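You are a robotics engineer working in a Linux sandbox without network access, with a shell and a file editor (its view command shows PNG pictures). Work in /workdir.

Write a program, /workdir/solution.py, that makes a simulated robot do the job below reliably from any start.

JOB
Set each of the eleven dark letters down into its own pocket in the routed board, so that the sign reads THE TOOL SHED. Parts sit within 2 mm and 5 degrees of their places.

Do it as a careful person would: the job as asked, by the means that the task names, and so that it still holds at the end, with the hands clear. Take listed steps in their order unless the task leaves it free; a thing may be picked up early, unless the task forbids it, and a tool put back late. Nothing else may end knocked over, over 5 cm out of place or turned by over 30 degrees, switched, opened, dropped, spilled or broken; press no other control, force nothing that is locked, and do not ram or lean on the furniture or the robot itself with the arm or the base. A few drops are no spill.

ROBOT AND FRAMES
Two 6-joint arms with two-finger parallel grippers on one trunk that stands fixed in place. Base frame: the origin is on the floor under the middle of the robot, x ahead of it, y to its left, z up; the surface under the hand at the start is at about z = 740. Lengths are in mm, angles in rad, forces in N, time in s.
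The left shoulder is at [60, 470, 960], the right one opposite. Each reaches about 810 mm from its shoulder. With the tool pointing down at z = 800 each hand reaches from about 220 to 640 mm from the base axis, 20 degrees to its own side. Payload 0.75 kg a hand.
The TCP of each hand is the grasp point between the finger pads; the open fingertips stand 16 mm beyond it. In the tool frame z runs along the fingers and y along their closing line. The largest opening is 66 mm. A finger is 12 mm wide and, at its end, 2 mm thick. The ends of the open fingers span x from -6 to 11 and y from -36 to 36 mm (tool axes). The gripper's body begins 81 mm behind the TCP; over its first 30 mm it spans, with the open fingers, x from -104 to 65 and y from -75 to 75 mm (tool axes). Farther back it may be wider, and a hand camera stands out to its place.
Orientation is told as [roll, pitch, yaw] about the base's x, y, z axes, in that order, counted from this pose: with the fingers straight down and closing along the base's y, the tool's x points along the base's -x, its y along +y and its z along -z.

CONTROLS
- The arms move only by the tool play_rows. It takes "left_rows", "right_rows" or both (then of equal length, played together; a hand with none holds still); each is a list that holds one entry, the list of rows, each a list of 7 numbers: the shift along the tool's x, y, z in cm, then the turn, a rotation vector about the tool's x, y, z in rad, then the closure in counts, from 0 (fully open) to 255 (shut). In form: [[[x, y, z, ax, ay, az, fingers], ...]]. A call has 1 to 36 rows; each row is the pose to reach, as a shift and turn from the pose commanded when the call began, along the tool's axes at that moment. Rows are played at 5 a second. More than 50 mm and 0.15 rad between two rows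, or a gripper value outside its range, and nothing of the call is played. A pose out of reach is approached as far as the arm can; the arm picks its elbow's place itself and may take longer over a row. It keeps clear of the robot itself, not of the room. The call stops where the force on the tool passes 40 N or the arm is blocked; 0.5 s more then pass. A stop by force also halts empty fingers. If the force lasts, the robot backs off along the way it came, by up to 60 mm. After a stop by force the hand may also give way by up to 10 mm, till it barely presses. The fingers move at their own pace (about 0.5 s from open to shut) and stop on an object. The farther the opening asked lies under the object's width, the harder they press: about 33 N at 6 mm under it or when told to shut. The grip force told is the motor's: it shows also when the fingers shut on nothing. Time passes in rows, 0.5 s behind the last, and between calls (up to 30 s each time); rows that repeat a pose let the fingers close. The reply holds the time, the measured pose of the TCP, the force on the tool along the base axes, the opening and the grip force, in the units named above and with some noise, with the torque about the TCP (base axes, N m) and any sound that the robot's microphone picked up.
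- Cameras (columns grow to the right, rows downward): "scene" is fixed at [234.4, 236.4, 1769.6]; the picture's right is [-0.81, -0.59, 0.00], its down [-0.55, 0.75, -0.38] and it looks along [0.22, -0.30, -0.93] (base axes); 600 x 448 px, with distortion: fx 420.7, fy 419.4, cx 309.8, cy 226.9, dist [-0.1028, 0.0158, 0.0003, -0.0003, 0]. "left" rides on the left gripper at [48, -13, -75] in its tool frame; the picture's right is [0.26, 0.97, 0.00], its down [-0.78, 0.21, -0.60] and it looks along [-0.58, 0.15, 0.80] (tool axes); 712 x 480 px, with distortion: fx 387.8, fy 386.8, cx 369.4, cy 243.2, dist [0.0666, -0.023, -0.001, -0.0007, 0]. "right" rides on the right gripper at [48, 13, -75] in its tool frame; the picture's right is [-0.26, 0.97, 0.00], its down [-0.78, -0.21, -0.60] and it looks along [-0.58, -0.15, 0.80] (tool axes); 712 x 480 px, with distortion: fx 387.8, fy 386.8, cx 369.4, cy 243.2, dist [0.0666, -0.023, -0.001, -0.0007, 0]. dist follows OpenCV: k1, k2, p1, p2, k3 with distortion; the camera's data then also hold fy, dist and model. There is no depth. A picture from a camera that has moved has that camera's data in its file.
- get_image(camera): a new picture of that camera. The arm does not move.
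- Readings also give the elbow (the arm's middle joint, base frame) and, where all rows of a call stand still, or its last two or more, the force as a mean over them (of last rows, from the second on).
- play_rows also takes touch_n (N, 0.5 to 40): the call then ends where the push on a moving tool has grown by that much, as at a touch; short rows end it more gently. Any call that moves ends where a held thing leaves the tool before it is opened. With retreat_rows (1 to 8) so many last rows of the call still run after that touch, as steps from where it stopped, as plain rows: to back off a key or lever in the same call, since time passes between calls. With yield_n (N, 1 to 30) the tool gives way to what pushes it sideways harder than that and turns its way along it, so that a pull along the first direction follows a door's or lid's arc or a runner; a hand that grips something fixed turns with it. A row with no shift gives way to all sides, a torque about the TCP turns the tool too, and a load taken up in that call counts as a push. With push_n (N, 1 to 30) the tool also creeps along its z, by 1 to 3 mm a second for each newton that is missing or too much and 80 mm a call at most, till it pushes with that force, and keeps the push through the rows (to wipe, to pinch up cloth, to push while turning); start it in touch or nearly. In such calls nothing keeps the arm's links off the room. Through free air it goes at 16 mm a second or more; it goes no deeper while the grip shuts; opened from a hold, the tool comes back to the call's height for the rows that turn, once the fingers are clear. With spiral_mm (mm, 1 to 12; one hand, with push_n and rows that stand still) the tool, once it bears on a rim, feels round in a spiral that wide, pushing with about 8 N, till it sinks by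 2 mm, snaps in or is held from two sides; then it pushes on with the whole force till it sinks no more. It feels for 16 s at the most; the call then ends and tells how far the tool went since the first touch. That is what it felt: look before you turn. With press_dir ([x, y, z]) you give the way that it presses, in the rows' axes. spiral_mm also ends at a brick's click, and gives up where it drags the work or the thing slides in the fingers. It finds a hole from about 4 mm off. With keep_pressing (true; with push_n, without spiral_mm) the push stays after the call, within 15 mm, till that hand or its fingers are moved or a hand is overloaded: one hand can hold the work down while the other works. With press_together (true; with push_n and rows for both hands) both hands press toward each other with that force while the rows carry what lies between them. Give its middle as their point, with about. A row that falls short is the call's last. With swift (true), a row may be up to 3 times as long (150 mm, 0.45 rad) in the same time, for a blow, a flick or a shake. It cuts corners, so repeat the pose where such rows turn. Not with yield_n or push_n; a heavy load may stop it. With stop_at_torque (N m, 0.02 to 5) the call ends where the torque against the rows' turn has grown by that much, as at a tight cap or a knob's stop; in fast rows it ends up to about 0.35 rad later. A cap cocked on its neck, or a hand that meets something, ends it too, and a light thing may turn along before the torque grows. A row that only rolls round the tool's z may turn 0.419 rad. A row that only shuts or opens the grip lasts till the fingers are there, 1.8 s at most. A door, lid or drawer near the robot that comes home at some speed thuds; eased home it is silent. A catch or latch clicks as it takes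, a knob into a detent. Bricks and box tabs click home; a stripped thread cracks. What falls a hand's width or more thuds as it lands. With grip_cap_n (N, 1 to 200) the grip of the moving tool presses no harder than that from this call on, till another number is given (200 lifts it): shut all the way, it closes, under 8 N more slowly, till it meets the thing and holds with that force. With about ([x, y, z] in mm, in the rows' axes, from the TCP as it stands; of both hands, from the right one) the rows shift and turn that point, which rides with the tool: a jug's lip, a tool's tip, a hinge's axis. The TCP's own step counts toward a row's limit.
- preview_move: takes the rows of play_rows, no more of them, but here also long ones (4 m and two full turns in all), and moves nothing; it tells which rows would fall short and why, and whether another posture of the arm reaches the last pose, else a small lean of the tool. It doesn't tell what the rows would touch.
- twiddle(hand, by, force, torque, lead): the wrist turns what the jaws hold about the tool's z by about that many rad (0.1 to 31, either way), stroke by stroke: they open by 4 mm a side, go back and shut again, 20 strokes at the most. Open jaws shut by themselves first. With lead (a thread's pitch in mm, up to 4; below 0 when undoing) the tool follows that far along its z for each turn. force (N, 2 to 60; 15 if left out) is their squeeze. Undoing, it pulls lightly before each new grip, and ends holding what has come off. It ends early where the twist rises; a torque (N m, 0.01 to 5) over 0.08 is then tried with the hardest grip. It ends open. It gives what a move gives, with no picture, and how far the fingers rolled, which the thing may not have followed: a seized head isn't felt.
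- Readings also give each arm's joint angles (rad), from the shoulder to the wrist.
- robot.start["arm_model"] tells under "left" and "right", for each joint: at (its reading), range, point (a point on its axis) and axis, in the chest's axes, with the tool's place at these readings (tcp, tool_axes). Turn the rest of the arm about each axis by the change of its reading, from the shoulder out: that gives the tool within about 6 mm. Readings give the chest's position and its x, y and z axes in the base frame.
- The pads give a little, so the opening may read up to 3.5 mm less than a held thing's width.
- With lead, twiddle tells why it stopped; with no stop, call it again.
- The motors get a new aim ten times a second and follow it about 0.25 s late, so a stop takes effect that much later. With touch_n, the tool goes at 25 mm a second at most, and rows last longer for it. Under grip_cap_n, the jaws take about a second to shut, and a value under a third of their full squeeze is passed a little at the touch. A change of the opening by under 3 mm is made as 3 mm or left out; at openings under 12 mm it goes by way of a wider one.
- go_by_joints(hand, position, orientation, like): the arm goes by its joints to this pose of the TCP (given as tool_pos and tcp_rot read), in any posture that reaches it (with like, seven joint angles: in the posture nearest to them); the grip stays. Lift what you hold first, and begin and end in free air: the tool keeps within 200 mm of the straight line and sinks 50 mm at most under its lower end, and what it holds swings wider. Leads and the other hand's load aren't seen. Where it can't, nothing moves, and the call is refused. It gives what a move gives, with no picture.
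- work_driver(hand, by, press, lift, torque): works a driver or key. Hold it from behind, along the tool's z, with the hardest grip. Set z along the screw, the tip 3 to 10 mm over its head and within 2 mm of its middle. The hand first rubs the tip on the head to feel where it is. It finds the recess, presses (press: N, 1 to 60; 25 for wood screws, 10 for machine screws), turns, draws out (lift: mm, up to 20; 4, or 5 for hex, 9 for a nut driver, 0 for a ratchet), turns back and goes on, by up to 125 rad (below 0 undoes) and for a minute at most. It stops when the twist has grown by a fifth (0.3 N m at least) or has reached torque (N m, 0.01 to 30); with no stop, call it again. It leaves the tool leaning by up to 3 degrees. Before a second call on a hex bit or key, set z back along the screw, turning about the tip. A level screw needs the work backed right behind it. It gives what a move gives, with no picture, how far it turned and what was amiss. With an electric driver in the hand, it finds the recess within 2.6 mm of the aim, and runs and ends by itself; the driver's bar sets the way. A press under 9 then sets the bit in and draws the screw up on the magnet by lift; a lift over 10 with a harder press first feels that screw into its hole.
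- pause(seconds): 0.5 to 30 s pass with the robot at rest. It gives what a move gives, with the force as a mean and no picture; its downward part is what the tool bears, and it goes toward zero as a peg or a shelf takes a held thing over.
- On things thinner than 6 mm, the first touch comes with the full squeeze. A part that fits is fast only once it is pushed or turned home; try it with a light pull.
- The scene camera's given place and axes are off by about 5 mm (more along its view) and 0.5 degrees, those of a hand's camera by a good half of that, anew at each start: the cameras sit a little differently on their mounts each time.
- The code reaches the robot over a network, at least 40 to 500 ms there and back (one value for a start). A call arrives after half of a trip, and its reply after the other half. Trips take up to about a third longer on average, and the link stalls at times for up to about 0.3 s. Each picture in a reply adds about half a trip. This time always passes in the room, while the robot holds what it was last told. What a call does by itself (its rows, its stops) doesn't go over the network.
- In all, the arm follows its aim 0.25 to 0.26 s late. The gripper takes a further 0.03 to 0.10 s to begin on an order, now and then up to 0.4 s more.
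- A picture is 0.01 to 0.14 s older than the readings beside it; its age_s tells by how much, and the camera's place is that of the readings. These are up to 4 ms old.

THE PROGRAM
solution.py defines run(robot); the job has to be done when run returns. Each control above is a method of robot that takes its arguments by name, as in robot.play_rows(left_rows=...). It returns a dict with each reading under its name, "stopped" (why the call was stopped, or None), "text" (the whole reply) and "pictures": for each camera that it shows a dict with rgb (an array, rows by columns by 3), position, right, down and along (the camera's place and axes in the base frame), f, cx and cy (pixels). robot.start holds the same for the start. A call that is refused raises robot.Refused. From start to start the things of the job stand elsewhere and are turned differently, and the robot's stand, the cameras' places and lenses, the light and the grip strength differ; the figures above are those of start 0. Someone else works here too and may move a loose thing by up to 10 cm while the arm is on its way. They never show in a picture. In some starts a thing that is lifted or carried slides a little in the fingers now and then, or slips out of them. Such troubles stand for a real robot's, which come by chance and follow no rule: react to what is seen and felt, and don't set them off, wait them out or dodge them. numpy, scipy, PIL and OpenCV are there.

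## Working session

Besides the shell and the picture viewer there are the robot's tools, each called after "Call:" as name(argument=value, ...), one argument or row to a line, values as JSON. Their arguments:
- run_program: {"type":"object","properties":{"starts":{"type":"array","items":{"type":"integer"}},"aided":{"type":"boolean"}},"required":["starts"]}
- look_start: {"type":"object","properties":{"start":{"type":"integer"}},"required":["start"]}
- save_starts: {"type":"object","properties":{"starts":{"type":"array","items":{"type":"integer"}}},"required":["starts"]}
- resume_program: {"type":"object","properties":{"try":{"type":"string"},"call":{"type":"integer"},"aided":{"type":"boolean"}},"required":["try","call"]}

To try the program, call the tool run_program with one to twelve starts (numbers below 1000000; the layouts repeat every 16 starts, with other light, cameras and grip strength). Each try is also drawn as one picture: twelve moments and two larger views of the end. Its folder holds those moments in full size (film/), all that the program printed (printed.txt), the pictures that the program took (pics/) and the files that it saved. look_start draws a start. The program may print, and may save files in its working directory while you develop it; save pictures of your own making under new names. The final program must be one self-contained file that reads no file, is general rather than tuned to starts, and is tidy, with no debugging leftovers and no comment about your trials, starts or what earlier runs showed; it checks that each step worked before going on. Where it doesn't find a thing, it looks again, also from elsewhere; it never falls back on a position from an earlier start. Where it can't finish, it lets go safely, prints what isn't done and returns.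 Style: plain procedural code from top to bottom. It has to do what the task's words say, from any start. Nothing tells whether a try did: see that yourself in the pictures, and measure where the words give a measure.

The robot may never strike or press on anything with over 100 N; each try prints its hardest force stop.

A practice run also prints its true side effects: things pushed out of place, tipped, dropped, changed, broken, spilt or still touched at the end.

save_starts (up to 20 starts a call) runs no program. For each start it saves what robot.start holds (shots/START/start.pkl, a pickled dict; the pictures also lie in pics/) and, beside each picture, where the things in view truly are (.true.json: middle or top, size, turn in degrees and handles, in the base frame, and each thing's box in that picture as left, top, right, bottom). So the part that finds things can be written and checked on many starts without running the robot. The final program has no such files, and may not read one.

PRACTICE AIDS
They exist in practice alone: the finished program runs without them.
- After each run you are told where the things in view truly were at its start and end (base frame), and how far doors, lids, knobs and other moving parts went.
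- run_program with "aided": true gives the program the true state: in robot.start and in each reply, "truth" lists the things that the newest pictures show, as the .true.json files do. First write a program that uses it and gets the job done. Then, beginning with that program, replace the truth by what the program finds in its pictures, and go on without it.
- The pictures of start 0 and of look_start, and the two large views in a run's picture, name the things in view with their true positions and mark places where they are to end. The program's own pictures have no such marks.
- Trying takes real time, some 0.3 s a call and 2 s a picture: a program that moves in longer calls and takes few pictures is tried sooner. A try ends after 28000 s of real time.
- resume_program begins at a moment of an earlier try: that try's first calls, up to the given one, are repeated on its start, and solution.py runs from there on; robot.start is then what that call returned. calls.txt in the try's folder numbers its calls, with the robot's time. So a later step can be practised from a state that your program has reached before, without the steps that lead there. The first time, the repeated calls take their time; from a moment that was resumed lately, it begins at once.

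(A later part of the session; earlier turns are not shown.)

View /workdir/runs/025_start104/film.png

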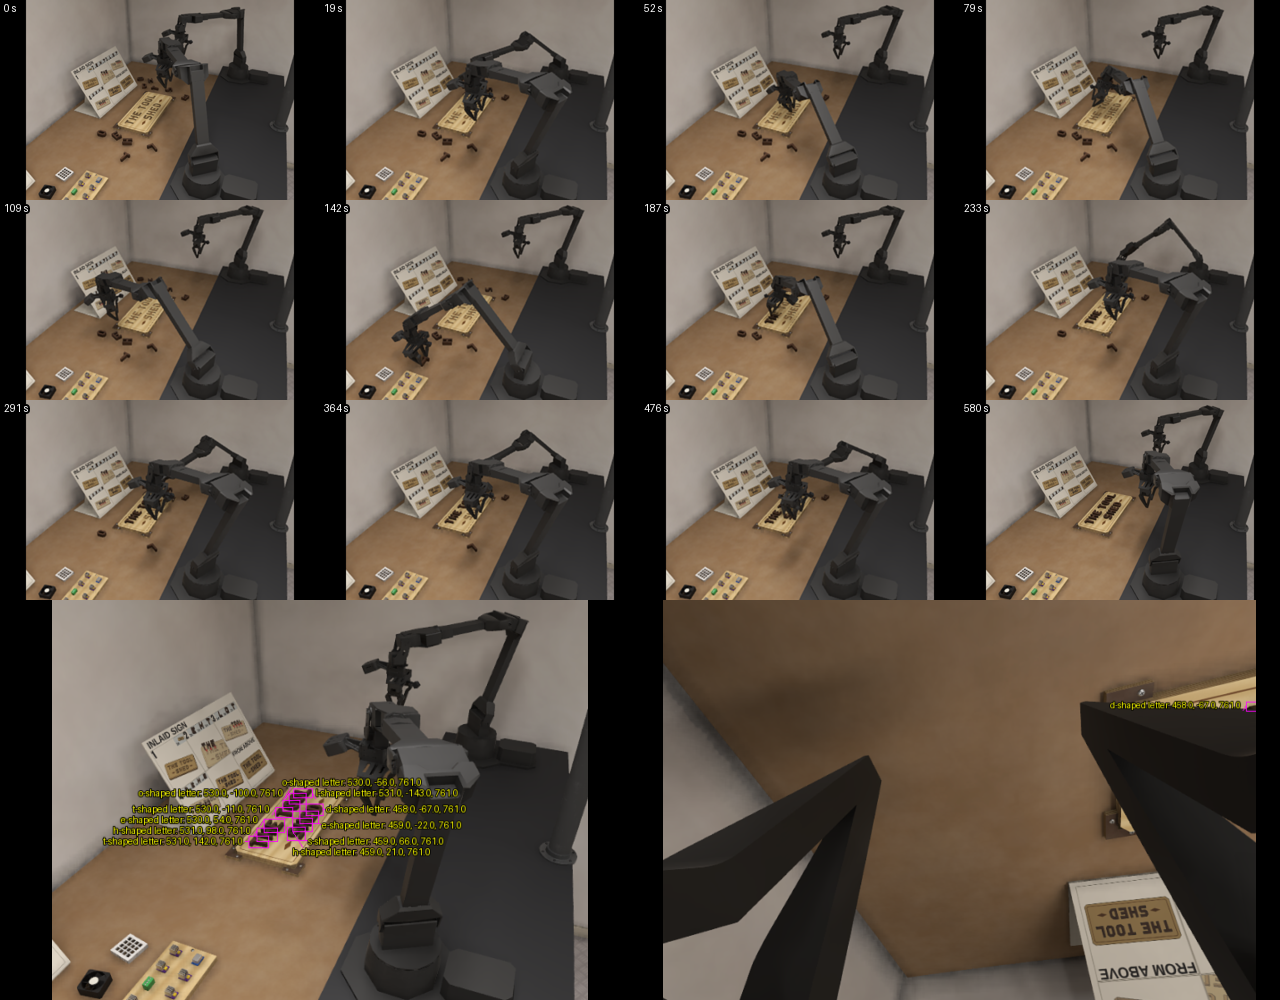

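Call:
run_program(
  starts=[4096,20001,333330,777779,51200,90017,123458,654323,8888,271829,314159,999998],
)

```text
start 4096: the program ran to its end; ended at 536 s after 285 calls; force stops 0; side effects: none; picture: runs/026_start4096/film.png
truly, at the start (base frame, mm): t-shaped letter middle [554.0, -267.0, 749.0], turned -52.0 degrees; h-shaped letter middle [360.0, 254.0, 749.0], turned -86.0 degrees; e-shaped letter middle [484.0, -362.0, 749.0], turned 14.0 degrees; t-shaped letter middle [429.0, 285.0, 749.0], turned -158.0 degrees; o-shaped letter middle [619.0, 289.0, 749.0], turned -77.0 degrees; o-shaped letter middle [715.0, -327.0, 749.0], turned -73.0 degrees; l-shaped letter middle [453.0, 352.0, 749.0], turned 67.0 degrees; s-shaped letter middle [329.0, -170.0, 749.0], turned -34.0 degrees; h-shaped letter middle [580.0, -363.0, 749.0], turned -2.0 degrees; e-shaped letter middle [542.0, 246.0, 749.0], turned -109.0 degrees; d-shaped letter middle [699.0, -192.0, 749.0], turned -140.0 degrees; routed sign board middle [495.0, 0.0, 749.0], turned -90.0 degrees
truly, at the end (base frame, mm): t-shaped letter middle [531.0, -11.0, 761.0], turned -90.0 degrees; h-shaped letter middle [531.0, 99.0, 761.0], turned -90.0 degrees; e-shaped letter middle [459.0, -22.0, 761.0], turned -90.0 degrees; t-shaped letter middle [530.0, 142.0, 761.0], turned -90.0 degrees; o-shaped letter middle [531.0, -100.0, 761.0], turned 90.0 degrees; o-shaped letter middle [531.0, -55.0, 761.0], turned -90.0 degrees; l-shaped letter middle [532.0, -144.0, 761.0], turned -90.0 degrees; s-shaped letter middle [459.0, 66.0, 761.0], turned -91.0 degrees; h-shaped letter middle [459.0, 21.0, 761.0], turned -90.0 degrees; e-shaped letter middle [531.0, 54.0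, 761.0], turned -90.0 degrees; d-shaped letter middle [459.0, -67.0, 761.0], turned -90.0 degrees; radio module middle [463.0, 537.0, 758.0], turned -90.0 degrees; motor driver middle [463.0, 582.0, 760.0], turned -90.0 degrees; motor driver middle [517.0, 537.0, 760.0], turned -90.0 degrees; motor driver middle [517.0, 582.0, 760.0], turned -90.0 degrees; motor driver middle [463.0, 627.0, 760.0], turned -90.0 degrees

start 20001: the program ran to its end; ended at 502 s after 272 calls; force stops 0; side effects: none; picture: runs/026_start20001/film.png
truly, at the start (base frame, mm): t-shaped letter middle [533.0, -281.0, 749.0], turned -85.0 degrees; h-shaped letter middle [407.0, 276.0, 749.0], turned -135.0 degrees; e-shaped letter middle [457.0, -379.0, 749.0], turned -27.0 degrees; t-shaped letter middle [490.0, 353.0, 749.0], turned 172.0 degrees; o-shaped letter middle [664.0, 285.0, 749.0], turned -42.0 degrees; o-shaped letter middle [682.0, -369.0, 749.0], turned -135.0 degrees; l-shaped letter middle [397.0, 383.0, 749.0], turned 100.0 degrees; s-shaped letter middle [454.0, -278.0, 749.0], turned -84.0 degrees; h-shaped letter middle [567.0, -373.0, 749.0], turned 32.0 degrees; e-shaped letter middle [552.0, 256.0, 749.0], turned -123.0 degrees; d-shaped letter middle [612.0, -273.0, 749.0], turned -154.0 degrees; routed sign board middle [495.0, 0.0, 749.0], turned -90.0 degrees
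truly, at the end (base frame, mm): t-shaped letter middle [530.0, -12.0, 761.0], turned -90.0 degrees; h-shaped letter middle [530.0, 99.0, 761.0], turned 90.0 degrees; e-shaped letter middle [459.0, -22.0, 761.0], turned -90.0 degrees; t-shaped letter middle [531.0, 142.0, 761.0], turned -90.0 degrees; o-shaped letter middle [530.0, -100.0, 761.0], turned -90.0 degrees; o-shaped letter middle [530.0, -56.0, 761.0], turned -90.0 degrees; l-shaped letter middle [530.0, -144.0, 761.0], turned -90.0 degrees; s-shaped letter middle [458.0, 65.0, 761.0], turned -90.0 degrees; h-shaped letter middle [458.0, 21.0, 761.0], turned 90.0 degrees; e-shaped letter middle [531.0, 55.0, 761.0], turned -90.0 degrees; d-shaped letter middle [458.0, -67.0, 761.0], turned -89.0 degrees; red fuse middle [463.0, 672.0, 758.0], turned -90.0 degrees; motor driver middle [463.0, 627.0, 760.0], turned -90.0 degrees; black fan middle [625.0, 665.0, 750.0], turned -78.0 degrees; white fan guard middle [625.0, 560.0, 745.0], turned -99.0 degrees; black thumb nut middle [620.0, 805.0, 747.0], turned -90.0 degrees

start 333330: the program ran to its end; ended at 536 s after 274 calls; force stops 0; side effects: none; picture: runs/026_start333330/film.png
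truly, at the start (base frame, mm): t-shaped letter middle [434.0, -250.0, 749.0], turned -69.0 degrees; h-shaped letter middle [377.0, 280.0, 749.0], turned -113.0 degrees; e-shaped letter middle [346.0, -312.0, 749.0], turned 20.0 degrees; t-shaped letter middle [463.0, 288.0, 749.0], turned -168.0 degrees; o-shaped letter middle [624.0, 308.0, 749.0], turned -97.0 degrees; o-shaped letter middle [649.0, -361.0, 749.0], turned -106.0 degrees; l-shaped letter middle [446.0, 360.0, 749.0], turned 85.0 degrees; s-shaped letter middle [345.0, -200.0, 749.0], turned -49.0 degrees; h-shaped letter middle [614.0, -297.0, 749.0], turned -5.0 degrees; e-shaped letter middle [547.0, 270.0, 749.0], turned -97.0 degrees; d-shaped letter middle [709.0, -254.0, 749.0], turned -141.0 degrees; routed sign board middle [495.0, 0.0, 749.0], turned -90.0 degrees
truly, at the end (base frame, mm): t-shaped letter middle [530.0, -11.0, 761.0], turned -90.0 degrees; h-shaped letter middle [530.0, 99.0, 761.0], turned 90.0 degrees; e-shaped letter middle [458.0, -22.0, 761.0], turned -90.0 degrees; t-shaped letter middle [530.0, 143.0, 761.0], turned -90.0 degrees; o-shaped letter middle [530.0, -100.0, 761.0], turned 90.0 degrees; o-shaped letter middle [530.0, -56.0, 761.0], turned -90.0 degrees; l-shaped letter middle [530.0, -144.0, 761.0], turned -90.0 degrees; s-shaped letter middle [459.0, 65.0, 761.0], turned -90.0 degrees; h-shaped letter middle [458.0, 21.0, 761.0], turned 90.0 degrees; e-shaped letter middle [530.0, 55.0, 761.0], turned -90.0 degrees; d-shaped letter middle [459.0, -67.0, 761.0], turned -90.0 degrees

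start 777779: the program ran to its end; ended at 531 s after 269 calls; force stops 0; side effects: none; picture: runs/026_start777779/film.png
truly, at the start (base frame, mm): t-shaped letter middle [530.0, -295.0, 749.0], turned -87.0 degrees; h-shaped letter middle [371.0, 287.0, 749.0], turned -110.0 degrees; e-shaped letter middle [374.0, -278.0, 749.0], turned -24.0 degrees; t-shaped letter middle [490.0, 376.0, 749.0], turned 147.0 degrees; o-shaped letter middle [625.0, 288.0, 749.0], turned -59.0 degrees; o-shaped letter middle [625.0, -261.0, 749.0], turned -99.0 degrees; l-shaped letter middle [452.0, 293.0, 749.0], turned 104.0 degrees; s-shaped letter middle [463.0, -264.0, 749.0], turned -81.0 degrees; h-shaped letter middle [655.0, -327.0, 749.0], turned -12.0 degrees; e-shaped letter middle [554.0, 269.0, 749.0], turned -106.0 degrees; d-shaped letter middle [696.0, -240.0, 749.0], turned -159.0 degrees; routed sign board middle [495.0, 0.0, 749.0], turned -90.0 degrees
truly, at the end (base frame, mm): t-shaped letter middle [530.0, -11.0, 761.0], turned -90.0 degrees; h-shaped letter middle [531.0, 99.0, 761.0], turned 90.0 degrees; e-shaped letter middle [458.0, -23.0, 761.0], turned -90.0 degrees; t-shaped letter middle [530.0, 143.0, 761.0], turned -90.0 degrees; o-shaped letter middle [530.0, -100.0, 761.0], turned -90.0 degrees; o-shaped letter middle [530.0, -56.0, 761.0], turned -90.0 degrees; l-shaped letter middle [531.0, -144.0, 761.0], turned -90.0 degrees; s-shaped letter middle [458.0, 65.0, 761.0], turned -90.0 degrees; h-shaped letter middle [459.0, 22.0, 761.0], turned 90.0 degrees; e-shaped letter middle [531.0, 54.0, 761.0], turned -90.0 degrees; d-shaped letter middle [458.0, -67.0, 761.0], turned -89.0 degrees

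start 51200: the program ran to its end; ended at 522 s after 288 calls; force stops 0; side effects: none; picture: runs/026_start51200/film.png
truly, at the start (base frame, mm): t-shaped letter middle [554.0, -267.0, 749.0], turned -52.0 degrees; h-shaped letter middle [360.0, 254.0, 749.0], turned -86.0 degrees; e-shaped letter middle [484.0, -362.0, 749.0], turned 14.0 degrees; t-shaped letter middle [429.0, 285.0, 749.0], turned -158.0 degrees; o-shaped letter middle [619.0, 289.0, 749.0], turned -77.0 degrees; o-shaped letter middle [715.0, -327.0, 749.0], turned -73.0 degrees; l-shaped letter middle [453.0, 352.0, 749.0], turned 67.0 degrees; s-shaped letter middle [329.0, -170.0, 749.0], turned -34.0 degrees; h-shaped letter middle [580.0, -363.0, 749.0], turned -2.0 degrees; e-shaped letter middle [542.0, 246.0, 749.0], turned -109.0 degrees; d-shaped letter middle [699.0, -192.0, 749.0], turned -140.0 degrees; routed sign board middle [495.0, 0.0, 749.0], turned -90.0 degrees
truly, at the end (base frame, mm): t-shaped letter middle [530.0, -11.0, 761.0], turned -90.0 degrees; h-shaped letter middle [530.0, 99.0, 761.0], turned 90.0 degrees; e-shaped letter middle [458.0, -23.0, 761.0], turned -90.0 degrees; t-shaped letter middle [531.0, 143.0, 761.0], turned -90.0 degrees; o-shaped letter middle [530.0, -99.0, 761.0], turned 90.0 degrees; o-shaped letter middle [530.0, -56.0, 761.0], turned -90.0 degrees; l-shaped letter middle [530.0, -144.0, 761.0], turned -90.0 degrees; s-shaped letter middle [458.0, 66.0, 761.0], turned -90.0 degrees; h-shaped letter middle [459.0, 22.0, 761.0], turned -90.0 degrees; e-shaped letter middle [530.0, 54.0, 761.0], turned -90.0 degrees; d-shaped letter middle [458.0, -67.0, 761.0], turned -91.0 degrees; radio module middle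 [463.0, 537.0, 758.0], turned -90.0 degrees; motor driver middle [463.0, 582.0, 760.0], turned -90.0 degrees; motor driver middle [517.0, 537.0, 760.0], turned -90.0 degrees; motor driver middle [517.0, 582.0, 760.0], turned -90.0 degrees; motor driver middle [463.0, 627.0, 760.0], turned -90.0 degrees

start 90017: the program ran to its end; ended at 577 s after 299 calls; force stops 0; side effects: none; picture: runs/026_start90017/film.png
truly, at the start (base frame, mm): t-shaped letter middle [533.0, -281.0, 749.0], turned -85.0 degrees; h-shaped letter middle [407.0, 276.0, 749.0], turned -135.0 degrees; e-shaped letter middle [457.0, -379.0, 749.0], turned -27.0 degrees; t-shaped letter middle [490.0, 353.0, 749.0], turned 172.0 degrees; o-shaped letter middle [664.0, 285.0, 749.0], turned -42.0 degrees; o-shaped letter middle [682.0, -369.0, 749.0], turned -135.0 degrees; l-shaped letter middle [397.0, 383.0, 749.0], turned 100.0 degrees; s-shaped letter middle [454.0, -278.0, 749.0], turned -84.0 degrees; h-shaped letter middle [567.0, -373.0, 749.0], turned 32.0 degrees; e-shaped letter middle [552.0, 256.0, 749.0], turned -123.0 degrees; d-shaped letter middle [612.0, -273.0, 749.0], turned -154.0 degrees; routed sign board middle [495.0, 0.0, 749.0], turned -90.0 degrees
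truly, at the end (base frame, mm): t-shaped letter middle [530.0, -11.0, 761.0], turned -90.0 degrees; h-shaped letter middle [530.0, 99.0, 761.0], turned -90.0 degrees; e-shaped letter middle [459.0, -23.0, 761.0], turned -90.0 degrees; t-shaped letter middle [530.0, 143.0, 761.0], turned -90.0 degrees; o-shaped letter middle [530.0, -100.0, 761.0], turned -90.0 degrees; o-shaped letter middle [530.0, -56.0, 761.0], turned -90.0 degrees; l-shaped letter middle [531.0, -144.0, 761.0], turned -90.0 degrees; s-shaped letter middle [458.0, 66.0, 761.0], turned -90.0 degrees; h-shaped letter middle [458.0, 21.0, 761.0], turned 90.0 degrees; e-shaped letter middle [530.0, 54.0, 761.0], turned -90.0 degrees; d-shaped letter middle [458.0, -67.0, 761.0], turned -91.0 degrees

start 123458: the program ran to its end; ended at 583 s after 286 calls; force stops 0; side effects: none; picture: runs/026_start123458/film.png
truly, at the start (base frame, mm): t-shaped letter middle [434.0, -250.0, 749.0], turned -69.0 degrees; h-shaped letter middle [377.0, 279.0, 749.0], turned -113.0 degrees; e-shaped letter middle [346.0, -312.0, 749.0], turned 20.0 degrees; t-shaped letter middle [463.0, 288.0, 749.0], turned -168.0 degrees; o-shaped letter middle [624.0, 308.0, 749.0], turned -97.0 degrees; o-shaped letter middle [649.0, -361.0, 749.0], turned -106.0 degrees; l-shaped letter middle [447.0, 359.0, 749.0], turned 85.0 degrees; s-shaped letter middle [345.0, -200.0, 749.0], turned -49.0 degrees; h-shaped letter middle [614.0, -297.0, 749.0], turned -5.0 degrees; e-shaped letter middle [547.0, 270.0, 749.0], turned -97.0 degrees; d-shaped letter middle [709.0, -254.0, 749.0], turned -141.0 degrees; routed sign board middle [495.0, 0.0, 749.0], turned -90.0 degrees
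truly, at the end (base frame, mm): t-shaped letter middle [531.0, -12.0, 761.0], turned -90.0 degrees; h-shaped letter middle [530.0, 99.0, 761.0], turned 90.0 degrees; e-shaped letter middle [459.0, -22.0, 761.0], turned -90.0 degrees; t-shaped letter middle [530.0, 143.0, 761.0], turned -90.0 degrees; o-shaped letter middle [530.0, -99.0, 761.0], turned 90.0 degrees; o-shaped letter middle [531.0, -56.0, 761.0], turned -90.0 degrees; l-shaped letter middle [531.0, -144.0, 761.0], turned -90.0 degrees; s-shaped letter middle [458.0, 66.0, 761.0], turned -90.0 degrees; h-shaped letter middle [459.0, 22.0, 761.0], turned 90.0 degrees; e-shaped letter middle [530.0, 55.0, 761.0], turned -90.0 degrees; d-shaped letter middle [459.0, -67.0, 761.0], turned -90.0 degrees; motor driver middle [463.0, 627.0, 760.0], turned -90.0 degrees; motor driver middle [463.0, 582.0, 760.0], turned -90.0 degrees; radio module middle [463.0, 537.0, 758.0], turned -90.0 degrees; motor driver middle [517.0, 672.0, 760.0], turned -90.0 degrees

start 654323: the program ran to its end; ended at 515 s after 278 calls; force stops 0; side effects: none; picture: runs/026_start654323/film.png
truly, at the start (base frame, mm): t-shaped letter middle [530.0, -295.0, 749.0], turned -87.0 degrees; h-shaped letter middle [371.0, 287.0, 749.0], turned -110.0 degrees; e-shaped letter middle [374.0, -278.0, 749.0], turned -24.0 degrees; t-shaped letter middle [490.0, 376.0, 749.0], turned 147.0 degrees; o-shaped letter middle [625.0, 288.0, 749.0], turned -59.0 degrees; o-shaped letter middle [625.0, -261.0, 749.0], turned -99.0 degrees; l-shaped letter middle [452.0, 293.0, 749.0], turned 104.0 degrees; s-shaped letter middle [463.0, -264.0, 749.0], turned -81.0 degrees; h-shaped letter middle [655.0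, -327.0, 749.0], turned -12.0 degrees; e-shaped letter middle [554.0, 269.0, 749.0], turned -106.0 degrees; d-shaped letter middle [696.0, -240.0, 749.0], turned -159.0 degrees; routed sign board middle [495.0, 0.0, 749.0], turned -90.0 degrees
truly, at the end (base frame, mm): t-shaped letter middle [530.0, -12.0, 761.0], turned -90.0 degrees; h-shaped letter middle [530.0, 99.0, 761.0], turned 90.0 degrees; e-shaped letter middle [458.0, -23.0, 761.0], turned -90.0 degrees; t-shaped letter middle [531.0, 143.0, 761.0], turned -90.0 degrees; o-shaped letter middle [530.0, -100.0, 761.0], turned -90.0 degrees; o-shaped letter middle [531.0, -56.0, 761.0], turned -90.0 degrees; l-shaped letter middle [530.0, -144.0, 761.0], turned -90.0 degrees; s-shaped letter middle [459.0, 66.0, 761.0], turned -90.0 degrees; h-shaped letter middle [458.0, 21.0, 761.0], turned 90.0 degrees; e-shaped letter middle [531.0, 55.0, 761.0], turned -90.0 degrees; d-shaped letter middle [458.0, -67.0, 761.0], turned -90.0 degrees

start 8888: the program ran to its end; ended at 569 s after 276 calls; force stops 0; side effects: none; picture: runs/026_start8888/film.png
truly, at the start (base frame, mm): t-shaped letter middle [556.0, -262.0, 749.0], turned -97.0 degrees; h-shaped letter middle [474.0, 276.0, 749.0], turned -68.0 degrees; e-shaped letter middle [335.0, -224.0, 749.0], turned -14.0 degrees; t-shaped letter middle [435.0, 375.0, 749.0], turned 169.0 degrees; o-shaped letter middle [625.0, 271.0, 749.0], turned -90.0 degrees; o-shaped letter middle [708.0, -347.0, 749.0], turned -58.0 degrees; l-shaped letter middle [342.0, 274.0, 749.0], turned 52.0 degrees; s-shaped letter middle [467.0, -278.0, 749.0], turned -63.0 degrees; h-shaped letter middle [631.0, -350.0, 749.0],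 turned 33.0 degrees; e-shaped letter middle [545.0, 257.0, 749.0], turned -116.0 degrees; d-shaped letter middle [637.0, -264.0, 749.0], turned -152.0 degrees; routed sign board middle [495.0, 0.0, 749.0], turned -90.0 degrees
truly, at the end (base frame, mm): t-shaped letter middle [530.0, -11.0, 761.0], turned -90.0 degrees; h-shaped letter middle [530.0, 99.0, 761.0], turned 90.0 degrees; e-shaped letter middle [458.0, -22.0, 761.0], turned -90.0 degrees; t-shaped letter middle [531.0, 143.0, 761.0], turned -89.0 degrees; o-shaped letter middle [531.0, -100.0, 761.0], turned 90.0 degrees; o-shaped letter middle [531.0, -56.0, 761.0], turned -89.0 degrees; l-shaped letter middle [530.0, -144.0, 761.0], turned -90.0 degrees; s-shaped letter middle [459.0, 66.0, 761.0], turned -90.0 degrees; h-shaped letter middle [459.0, 21.0, 761.0], turned 90.0 degrees; e-shaped letter middle [531.0, 54.0, 761.0], turned -90.0 degrees; d-shaped letter middle [459.0, -67.0, 761.0], turned -89.0 degrees

start 271829: the program ran to its end; ended at 573 s after 311 calls; force stops 0; side effects: none; picture: runs/026_start271829/film.png
truly, at the start (base frame, mm): t-shaped letter middle [507.0, -319.0, 749.0], turned -70.0 degrees; h-shaped letter middle [444.0, 279.0, 749.0], turned -85.0 degrees; e-shaped letter middle [369.0, -334.0, 749.0], turned -10.0 degrees; t-shaped letter middle [614.0, 321.0, 749.0], turned 168.0 degrees; o-shaped letter middle [684.0, 280.0, 749.0], turned -40.0 degrees; o-shaped letter middle [760.0, -297.0, 749.0], turned -101.0 degrees; l-shaped letter middle [386.0, 337.0, 749.0], turned 99.0 degrees; h-shaped letter middle [582.0, -365.0, 749.0], turned 38.0 degrees; e-shaped letter middle [540.0, 257.0, 749.0], turned -110.0 degrees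; d-shaped letter middle [671.0, -285.0, 749.0], turned 176.0 degrees; red fuse middle [463.0, 672.0, 758.0], turned -90.0 degrees; motor driver middle [463.0, 627.0, 760.0], turned -90.0 degrees; motor driver middle [463.0, 582.0, 760.0], turned -90.0 degrees; motor driver middle [517.0, 672.0, 760.0], turned -90.0 degrees; terminal block middle [517.0, 627.0, 759.0], turned -90.0 degrees; radio module middle [463.0, 537.0, 758.0], turned -90.0 degrees
truly, at the end (base frame, mm): t-shaped letter middle [531.0, -11.0, 761.0], turned -90.0 degrees; h-shaped letter middle [530.0, 99.0, 761.0], turned 90.0 degrees; e-shaped letter middle [459.0, -23.0, 761.0], turned -90.0 degrees; t-shaped letter middle [531.0, 143.0, 761.0], turned -90.0 degrees; o-shaped letter middle [531.0, -55.0, 761.0], turned 90.0 degrees; o-shaped letter middle [530.0, -100.0, 761.0], turned -90.0 degrees; l-shaped letter middle [530.0, -144.0, 761.0], turned -90.0 degrees; s-shaped letter middle [459.0, 66.0, 761.0], turned -90.0 degrees; h-shaped letter middle [458.0, 22.0, 761.0], turned 90.0 degrees; e-shaped letter middle [531.0, 55.0, 761.0], turned -90.0 degrees; d-shaped letter middle [458.0, -66.0, 761.0], turned -90.0 degrees; radio module middle [463.0, 537.0, 758.0], turned -90.0 degrees; motor driver middle [463.0, 582.0, 760.0], turned -90.0 degrees; motor driver middle [517.0, 537.0, 760.0], turned -90.0 degrees; motor driver middle [517.0, 582.0, 760.0], turned -90.0 degrees; motor driver middle [463.0, 627.0, 760.0], turned -90.0 degrees

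start 314159: the program ran to its end; ended at 558 s after 282 calls; force stops 0; side effects: none; picture: runs/026_start314159/film.png
truly, at the start (base frame, mm): t-shaped letter middle [486.0, -279.0, 749.0], turned -97.0 degrees; h-shaped letter middle [413.0, 269.0, 749.0], turned -104.0 degrees; e-shaped letter middle [418.0, -360.0, 749.0], turned -2.0 degrees; t-shaped letter middle [558.0, 334.0, 749.0], turned -161.0 degrees; o-shaped letter middle [647.0, 290.0, 749.0], turned -59.0 degrees; o-shaped letter middle [609.0, -357.0, 749.0], turned -107.0 degrees; l-shaped letter middle [480.0, 381.0, 749.0], turned 89.0 degrees; s-shaped letter middle [354.0, -251.0, 749.0], turned -71.0 degrees; h-shaped letter middle [498.0, -341.0, 749.0], turned -10.0 degrees; e-shaped letter middle [531.0, 263.0, 749.0], turned -107.0 degrees; d-shaped letter middle [651.0, -281.0, 749.0], turned -141.0 degrees; routed sign board middle [495.0, 0.0, 749.0], turned -90.0 degrees; leaflet middle [757.0, 5.0, 873.0], turned -83.0 degrees
truly, at the end (base frame, mm): t-shaped letter middle [530.0, -11.0, 761.0], turned -90.0 degrees; h-shaped letter middle [530.0, 99.0, 761.0], turned 90.0 degrees; e-shaped letter middle [458.0, -23.0, 761.0], turned -90.0 degrees; t-shaped letter middle [530.0, 142.0, 761.0], turned -90.0 degrees; o-shaped letter middle [530.0, -100.0, 761.0], turned -90.0 degrees; o-shaped letter middle [530.0, -56.0, 761.0], turned -90.0 degrees; l-shaped letter middle [531.0, -144.0, 761.0], turned -90.0 degrees; s-shaped letter middle [459.0, 66.0, 761.0], turned 90.0 degrees; h-shaped letter middle [458.0, 21.0, 761.0], turned -90.0 degrees; e-shaped letter middle [530.0, 55.0, 761.0], turned -90.0 degrees; d-shaped letter middle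 [458.0, -66.0, 761.0], turned -90.0 degrees

start 999998: the program ran to its end; ended at 529 s after 274 calls; force stops 0; side effects: none; picture: runs/026_start999998/film.png
truly, at the start (base frame, mm): t-shaped letter middle [435.0, -287.0, 749.0], turned -58.0 degrees; h-shaped letter middle [393.0, 244.0, 749.0], turned -85.0 degrees; e-shaped letter middle [400.0, -376.0, 749.0], turned -3.0 degrees; t-shaped letter middle [569.0, 342.0, 749.0], turned 174.0 degrees; o-shaped letter middle [644.0, 312.0, 749.0], turned -58.0 degrees; o-shaped letter middle [686.0, -356.0, 749.0], turned -103.0 degrees; l-shaped letter middle [370.0, 334.0, 749.0], turned 44.0 degrees; s-shaped letter middle [343.0, -140.0, 749.0], turned -27.0 degrees; h-shaped letter middle [574.0, -383.0, 749.0], turned -15.0 degrees; e-shaped letter middle [550.0, 245.0, 749.0], turned -113.0 degrees; d-shaped letter middle [673.0, -274.0, 749.0], turned -166.0 degrees; routed sign board middle [495.0, 0.0, 749.0], turned -90.0 degrees
truly, at the end (base frame, mm): t-shaped letter middle [531.0, -12.0, 761.0], turned -90.0 degrees; h-shaped letter middle [530.0, 98.0, 761.0], turned 90.0 degrees; e-shaped letter middle [459.0, -23.0, 761.0], turned -90.0 degrees; t-shaped letter middle [530.0, 143.0, 761.0], turned -89.0 degrees; o-shaped letter middle [530.0, -100.0, 761.0], turned -90.0 degrees; o-shaped letter middle [530.0, -56.0, 761.0], turned -90.0 degrees; l-shaped letter middle [531.0, -144.0, 761.0], turned -90.0 degrees; s-shaped letter middle [459.0, 66.0, 761.0], turned -90.0 degrees; h-shaped letter middle [458.0, 21.0, 761.0], turned -90.0 degrees; e-shaped letter middle [531.0, 54.0, 761.0], turned -90.0 degrees; d-shaped letter middle [458.0, -67.0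, 761.0], turned -89.0 degrees; black fan middle [625.0, 665.0, 750.0], turned -78.0 degrees; white fan guard middle [625.0, 560.0, 745.0], turned -99.0 degrees
```

```bash
cd /workdir && cat runs/02[56]_*/printed.txt | wc -c; sed -n '1,6p;70,84p' runs/026_start271829/calls.txt | cut -c1-220; grep -ihE "stop|left the tool|thud|refus" runs/02[56]_*/calls.txt | cut -c1-200 | head; for d in runs/02[56]_*; do echo -n "$(basename $d):$(grep -c go_by_joints $d/calls.txt)/$(grep -c pause $d/calls.txt) "; done; echo; ls runs/026_start271829/pics | wc -l; ls runs/026_start271829/pics | tail -3
python3 - <<'EOF'
import cv2,glob,numpy as np
ims=[]
for d in sorted(glob.glob('/workdir/runs/02[56]_*')):
    im=cv2.imread(sorted(glob.glob(d+'/film/*'))[-1]); 
    hsv=cv2.cvtColor(im,cv2.COLOR_BGR2HSV)
    im=cv2.resize(im[60:360,110:530],(336,240),interpolation=cv2.INTER_AREA); cv2.putText(im,d.split('start')[1],(4,16),0,0.55,(255,255,255),2); ims.append(im)
cv2.imwrite('/workdir/pics/ends.png',np.vstack([np.hstack(ims[i:i+6]) for i in range(0,24,6)]))
EOF
```

```text
0
1 1.3 s go_by_joints
2 3.3 s go_by_joints
3 4.9 s play_rows
4 5.9 s play_rows
5 5.9 s get_image
6 11.5 s play_rows
70 126.5 s play_rows
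71 126.6 s get_image
72 131.9 s play_rows
73 131.9 s get_image
74 133.4 s play_rows
75 136.8 s play_rows
76 137.6 s play_rows
77 138.8 s play_rows
78 140.6 s play_rows
79 140.6 s get_image
80 144.1 s play_rows
81 144.2 s get_image
82 146.9 s play_rows
83 146.9 s get_image
84 151.9 s play_rows
025_start100:2/0 025_start101:2/0 025_start102:2/0 025_start103:2/0 025_start104:2/0 025_start105:2/0 025_start106:2/0 025_start107:2/0 025_start108:2/0 025_start109:2/0 025_start110:3/1 025_start111:2/0 026_start123458:2/0 026_start20001:2/0 026_start271829:2/0 026_start314159:2/0 026_start333330:2/0 026_start4096:2/0 026_start51200:2/0 026_start654323:2/0 026_start777779:2/0 026_start8888:2/0 026_start90017:3/1 026_start999998:2/0 
190
347_right.png
350_left.json
350_left.png
```

View /workdir/pics/ends.png

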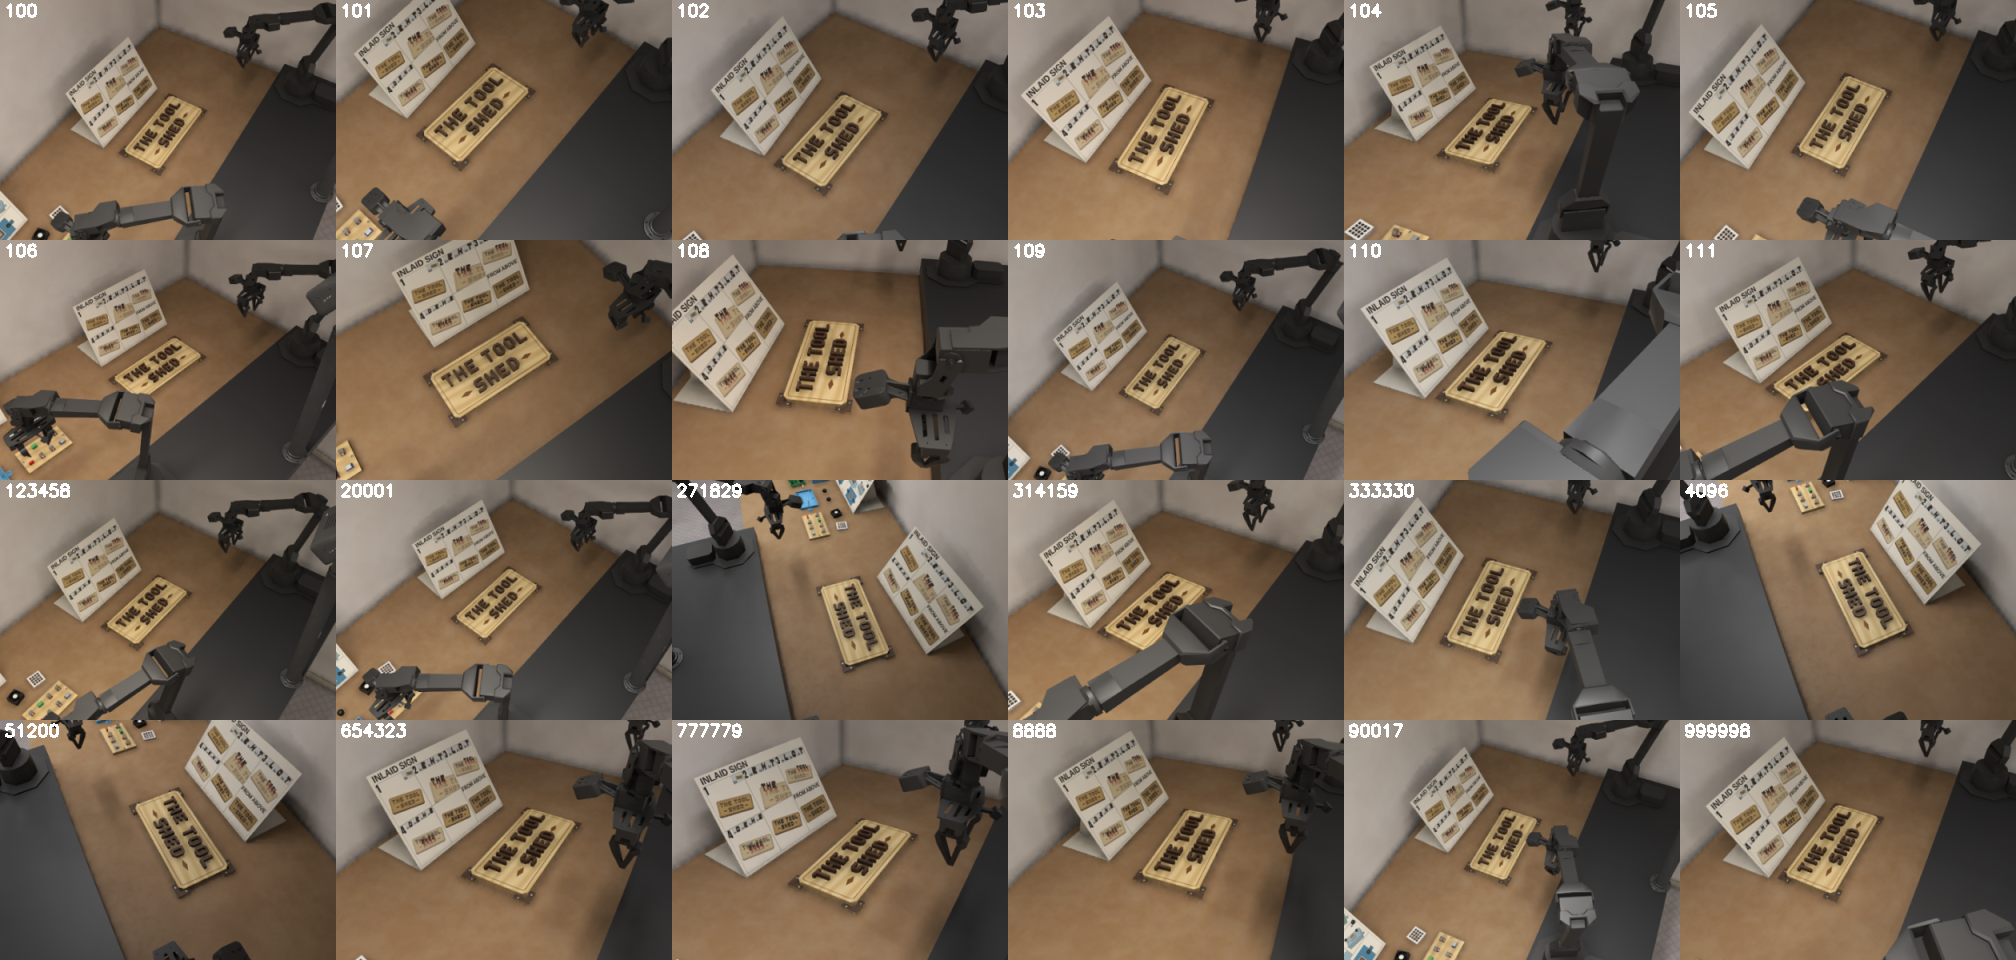

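```bash
cd /workdir && for d in runs/025_start110 runs/026_start90017; do echo $d; grep -n -B7 -A14 pause $d/calls.txt | cut -d- -f2- | tr '\n' ';'; echo; done; cat runs/025_start110/pics/$(ls runs/025_start110/pics | grep json | sed -n 30p) | head -c 600
python3 - <<'EOF'
import cv2,glob,numpy as np
rows=[]
for d in ('025_start110','026_start90017'):
    calls=[l.split() for l in open(f'/workdir/runs/{d}/calls.txt')]
    k=[i for i,c in enumerate(calls) if c[-1]=='pause'][0]; n=sum(c[-1]=='get_image' for c in calls[:k])
    pics=sorted(glob.glob(f'/workdir/runs/{d}/pics/*.png')); total=sum(c[-1]=='get_image' for c in calls); off=len(pics)-total
    print(d,k,n,len(pics),total)
    ims=[]
    for p in pics[off+n-2:off+n+3]:
        im=cv2.resize(cv2.imread(p),(400,270),interpolation=cv2.INTER_AREA); cv2.putText(im,p.split('/')[-1],(4,16),0,0.55,(255,255,255),2); ims.append(im)
    rows.append(np.hstack(ims))
cv2.imwrite('/workdir/pics/slips.png',np.vstack(rows))
EOF
```

```text
runs/025_start110
251 447.1 s get_image;252 448.9 s play_rows;253 449.8 s play_rows;254 450.9 s play_rows;255 452.8 s play_rows;256 452.8 s get_image;257 458.9 s play_rows;258:258 460.0 s pause;259 461.4 s play_rows;260 462.3 s go_by_joints;261 465.9 s play_rows;262 466.0 s get_image;263 470.8 s play_rows;264 470.9 s get_image;265 472.3 s play_rows;266 472.4 s get_image;267 476.3 s play_rows;268 476.4 s get_image;269 479.0 s play_rows;270 479.1 s get_image;271 495.2 s play_rows;272 495.3 s get_image;
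runs/026_start90017
172 336.0 s play_rows;173 340.4 s play_rows;174 340.5 s get_image;175 342.4 s play_rows;176 343.4 s play_rows;177 344.8 s play_rows;178 347.4 s play_rows;179:179 348.6 s pause;180 350.1 s play_rows;181 351.1 s go_by_joints;182 356.2 s play_rows;183 356.4 s get_image;184 360.9 s play_rows;185 361.1 s get_image;186 363.0 s play_rows;187 363.9 s play_rows;188 365.7 s play_rows;189 367.6 s play_rows;190 367.8 s get_image;191 375.6 s play_rows;192 375.8 s get_image;193 377.7 s play_rows;
{"position": [533.2, 332.8, 874.3], "right": [-0.223, 0.9741, 0.0353], "down": [0.8419, 0.1743, 0.5106], "along": [0.4913, 0.1436, -0.8591], "f": 387.8, "cx": 369.4, "cy": 243.2, "fy": 386.8, "dist": [0.0666, -0.023, -0.001, -0.0007, 0], "model": "radial", "age_s": 0.021}025_start110 257 72 88 85
026_start90017 178 51 82 79
```

View /workdir/pics/slips.png

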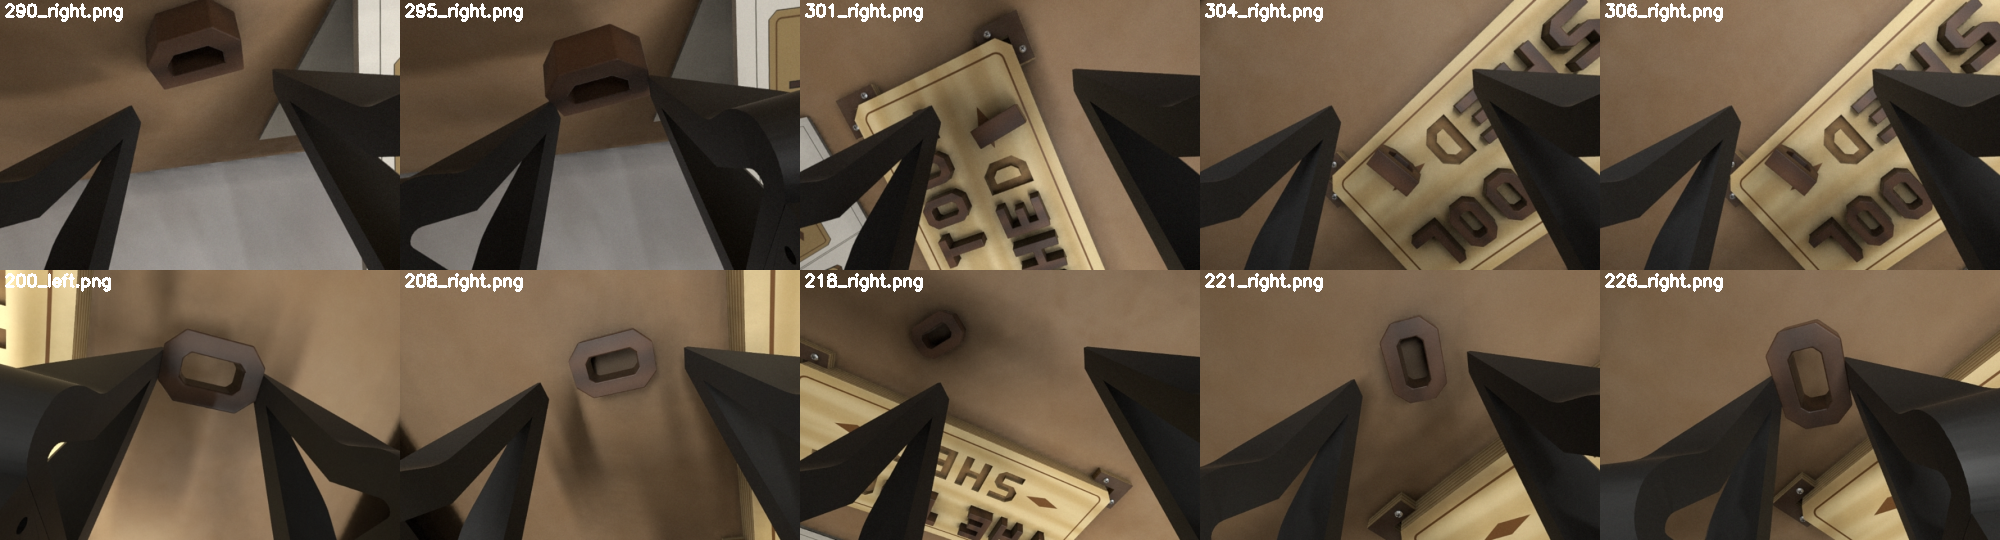

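```bash
cd /workdir && cmp solution.py runs/026_start999998/solution.py && cmp solution.py runs/025_start100/solution.py && echo same; grep -nE "truth|open\(|pickle|imread|imwrite|sleep|np\.load|exec\(" solution.py; grep -n "^import\|^from\|print(" solution.py; python3 dev/lint.py
```

```text
same
9:import contextlib
10:import itertools
12:import cv2
13:import numpy as np
14:from scipy.ndimage import map_coordinates
15:from scipy.spatial.transform import Rotation
1833:        print("The board and the card behind it were not found.")
1838:            print(f"The {arm['side']} hand's camera could not be placed by the board.")
1868:        print("The robot refused a move:", refusal)
1872:        print(f"Not done: the {POCKETS[pocket][0]} in pocket {pocket + 1} of {len(POCKETS)}.")
unused top ['run'] dups []
blank issues [14]
no doc ['silhouette', 'run']
```

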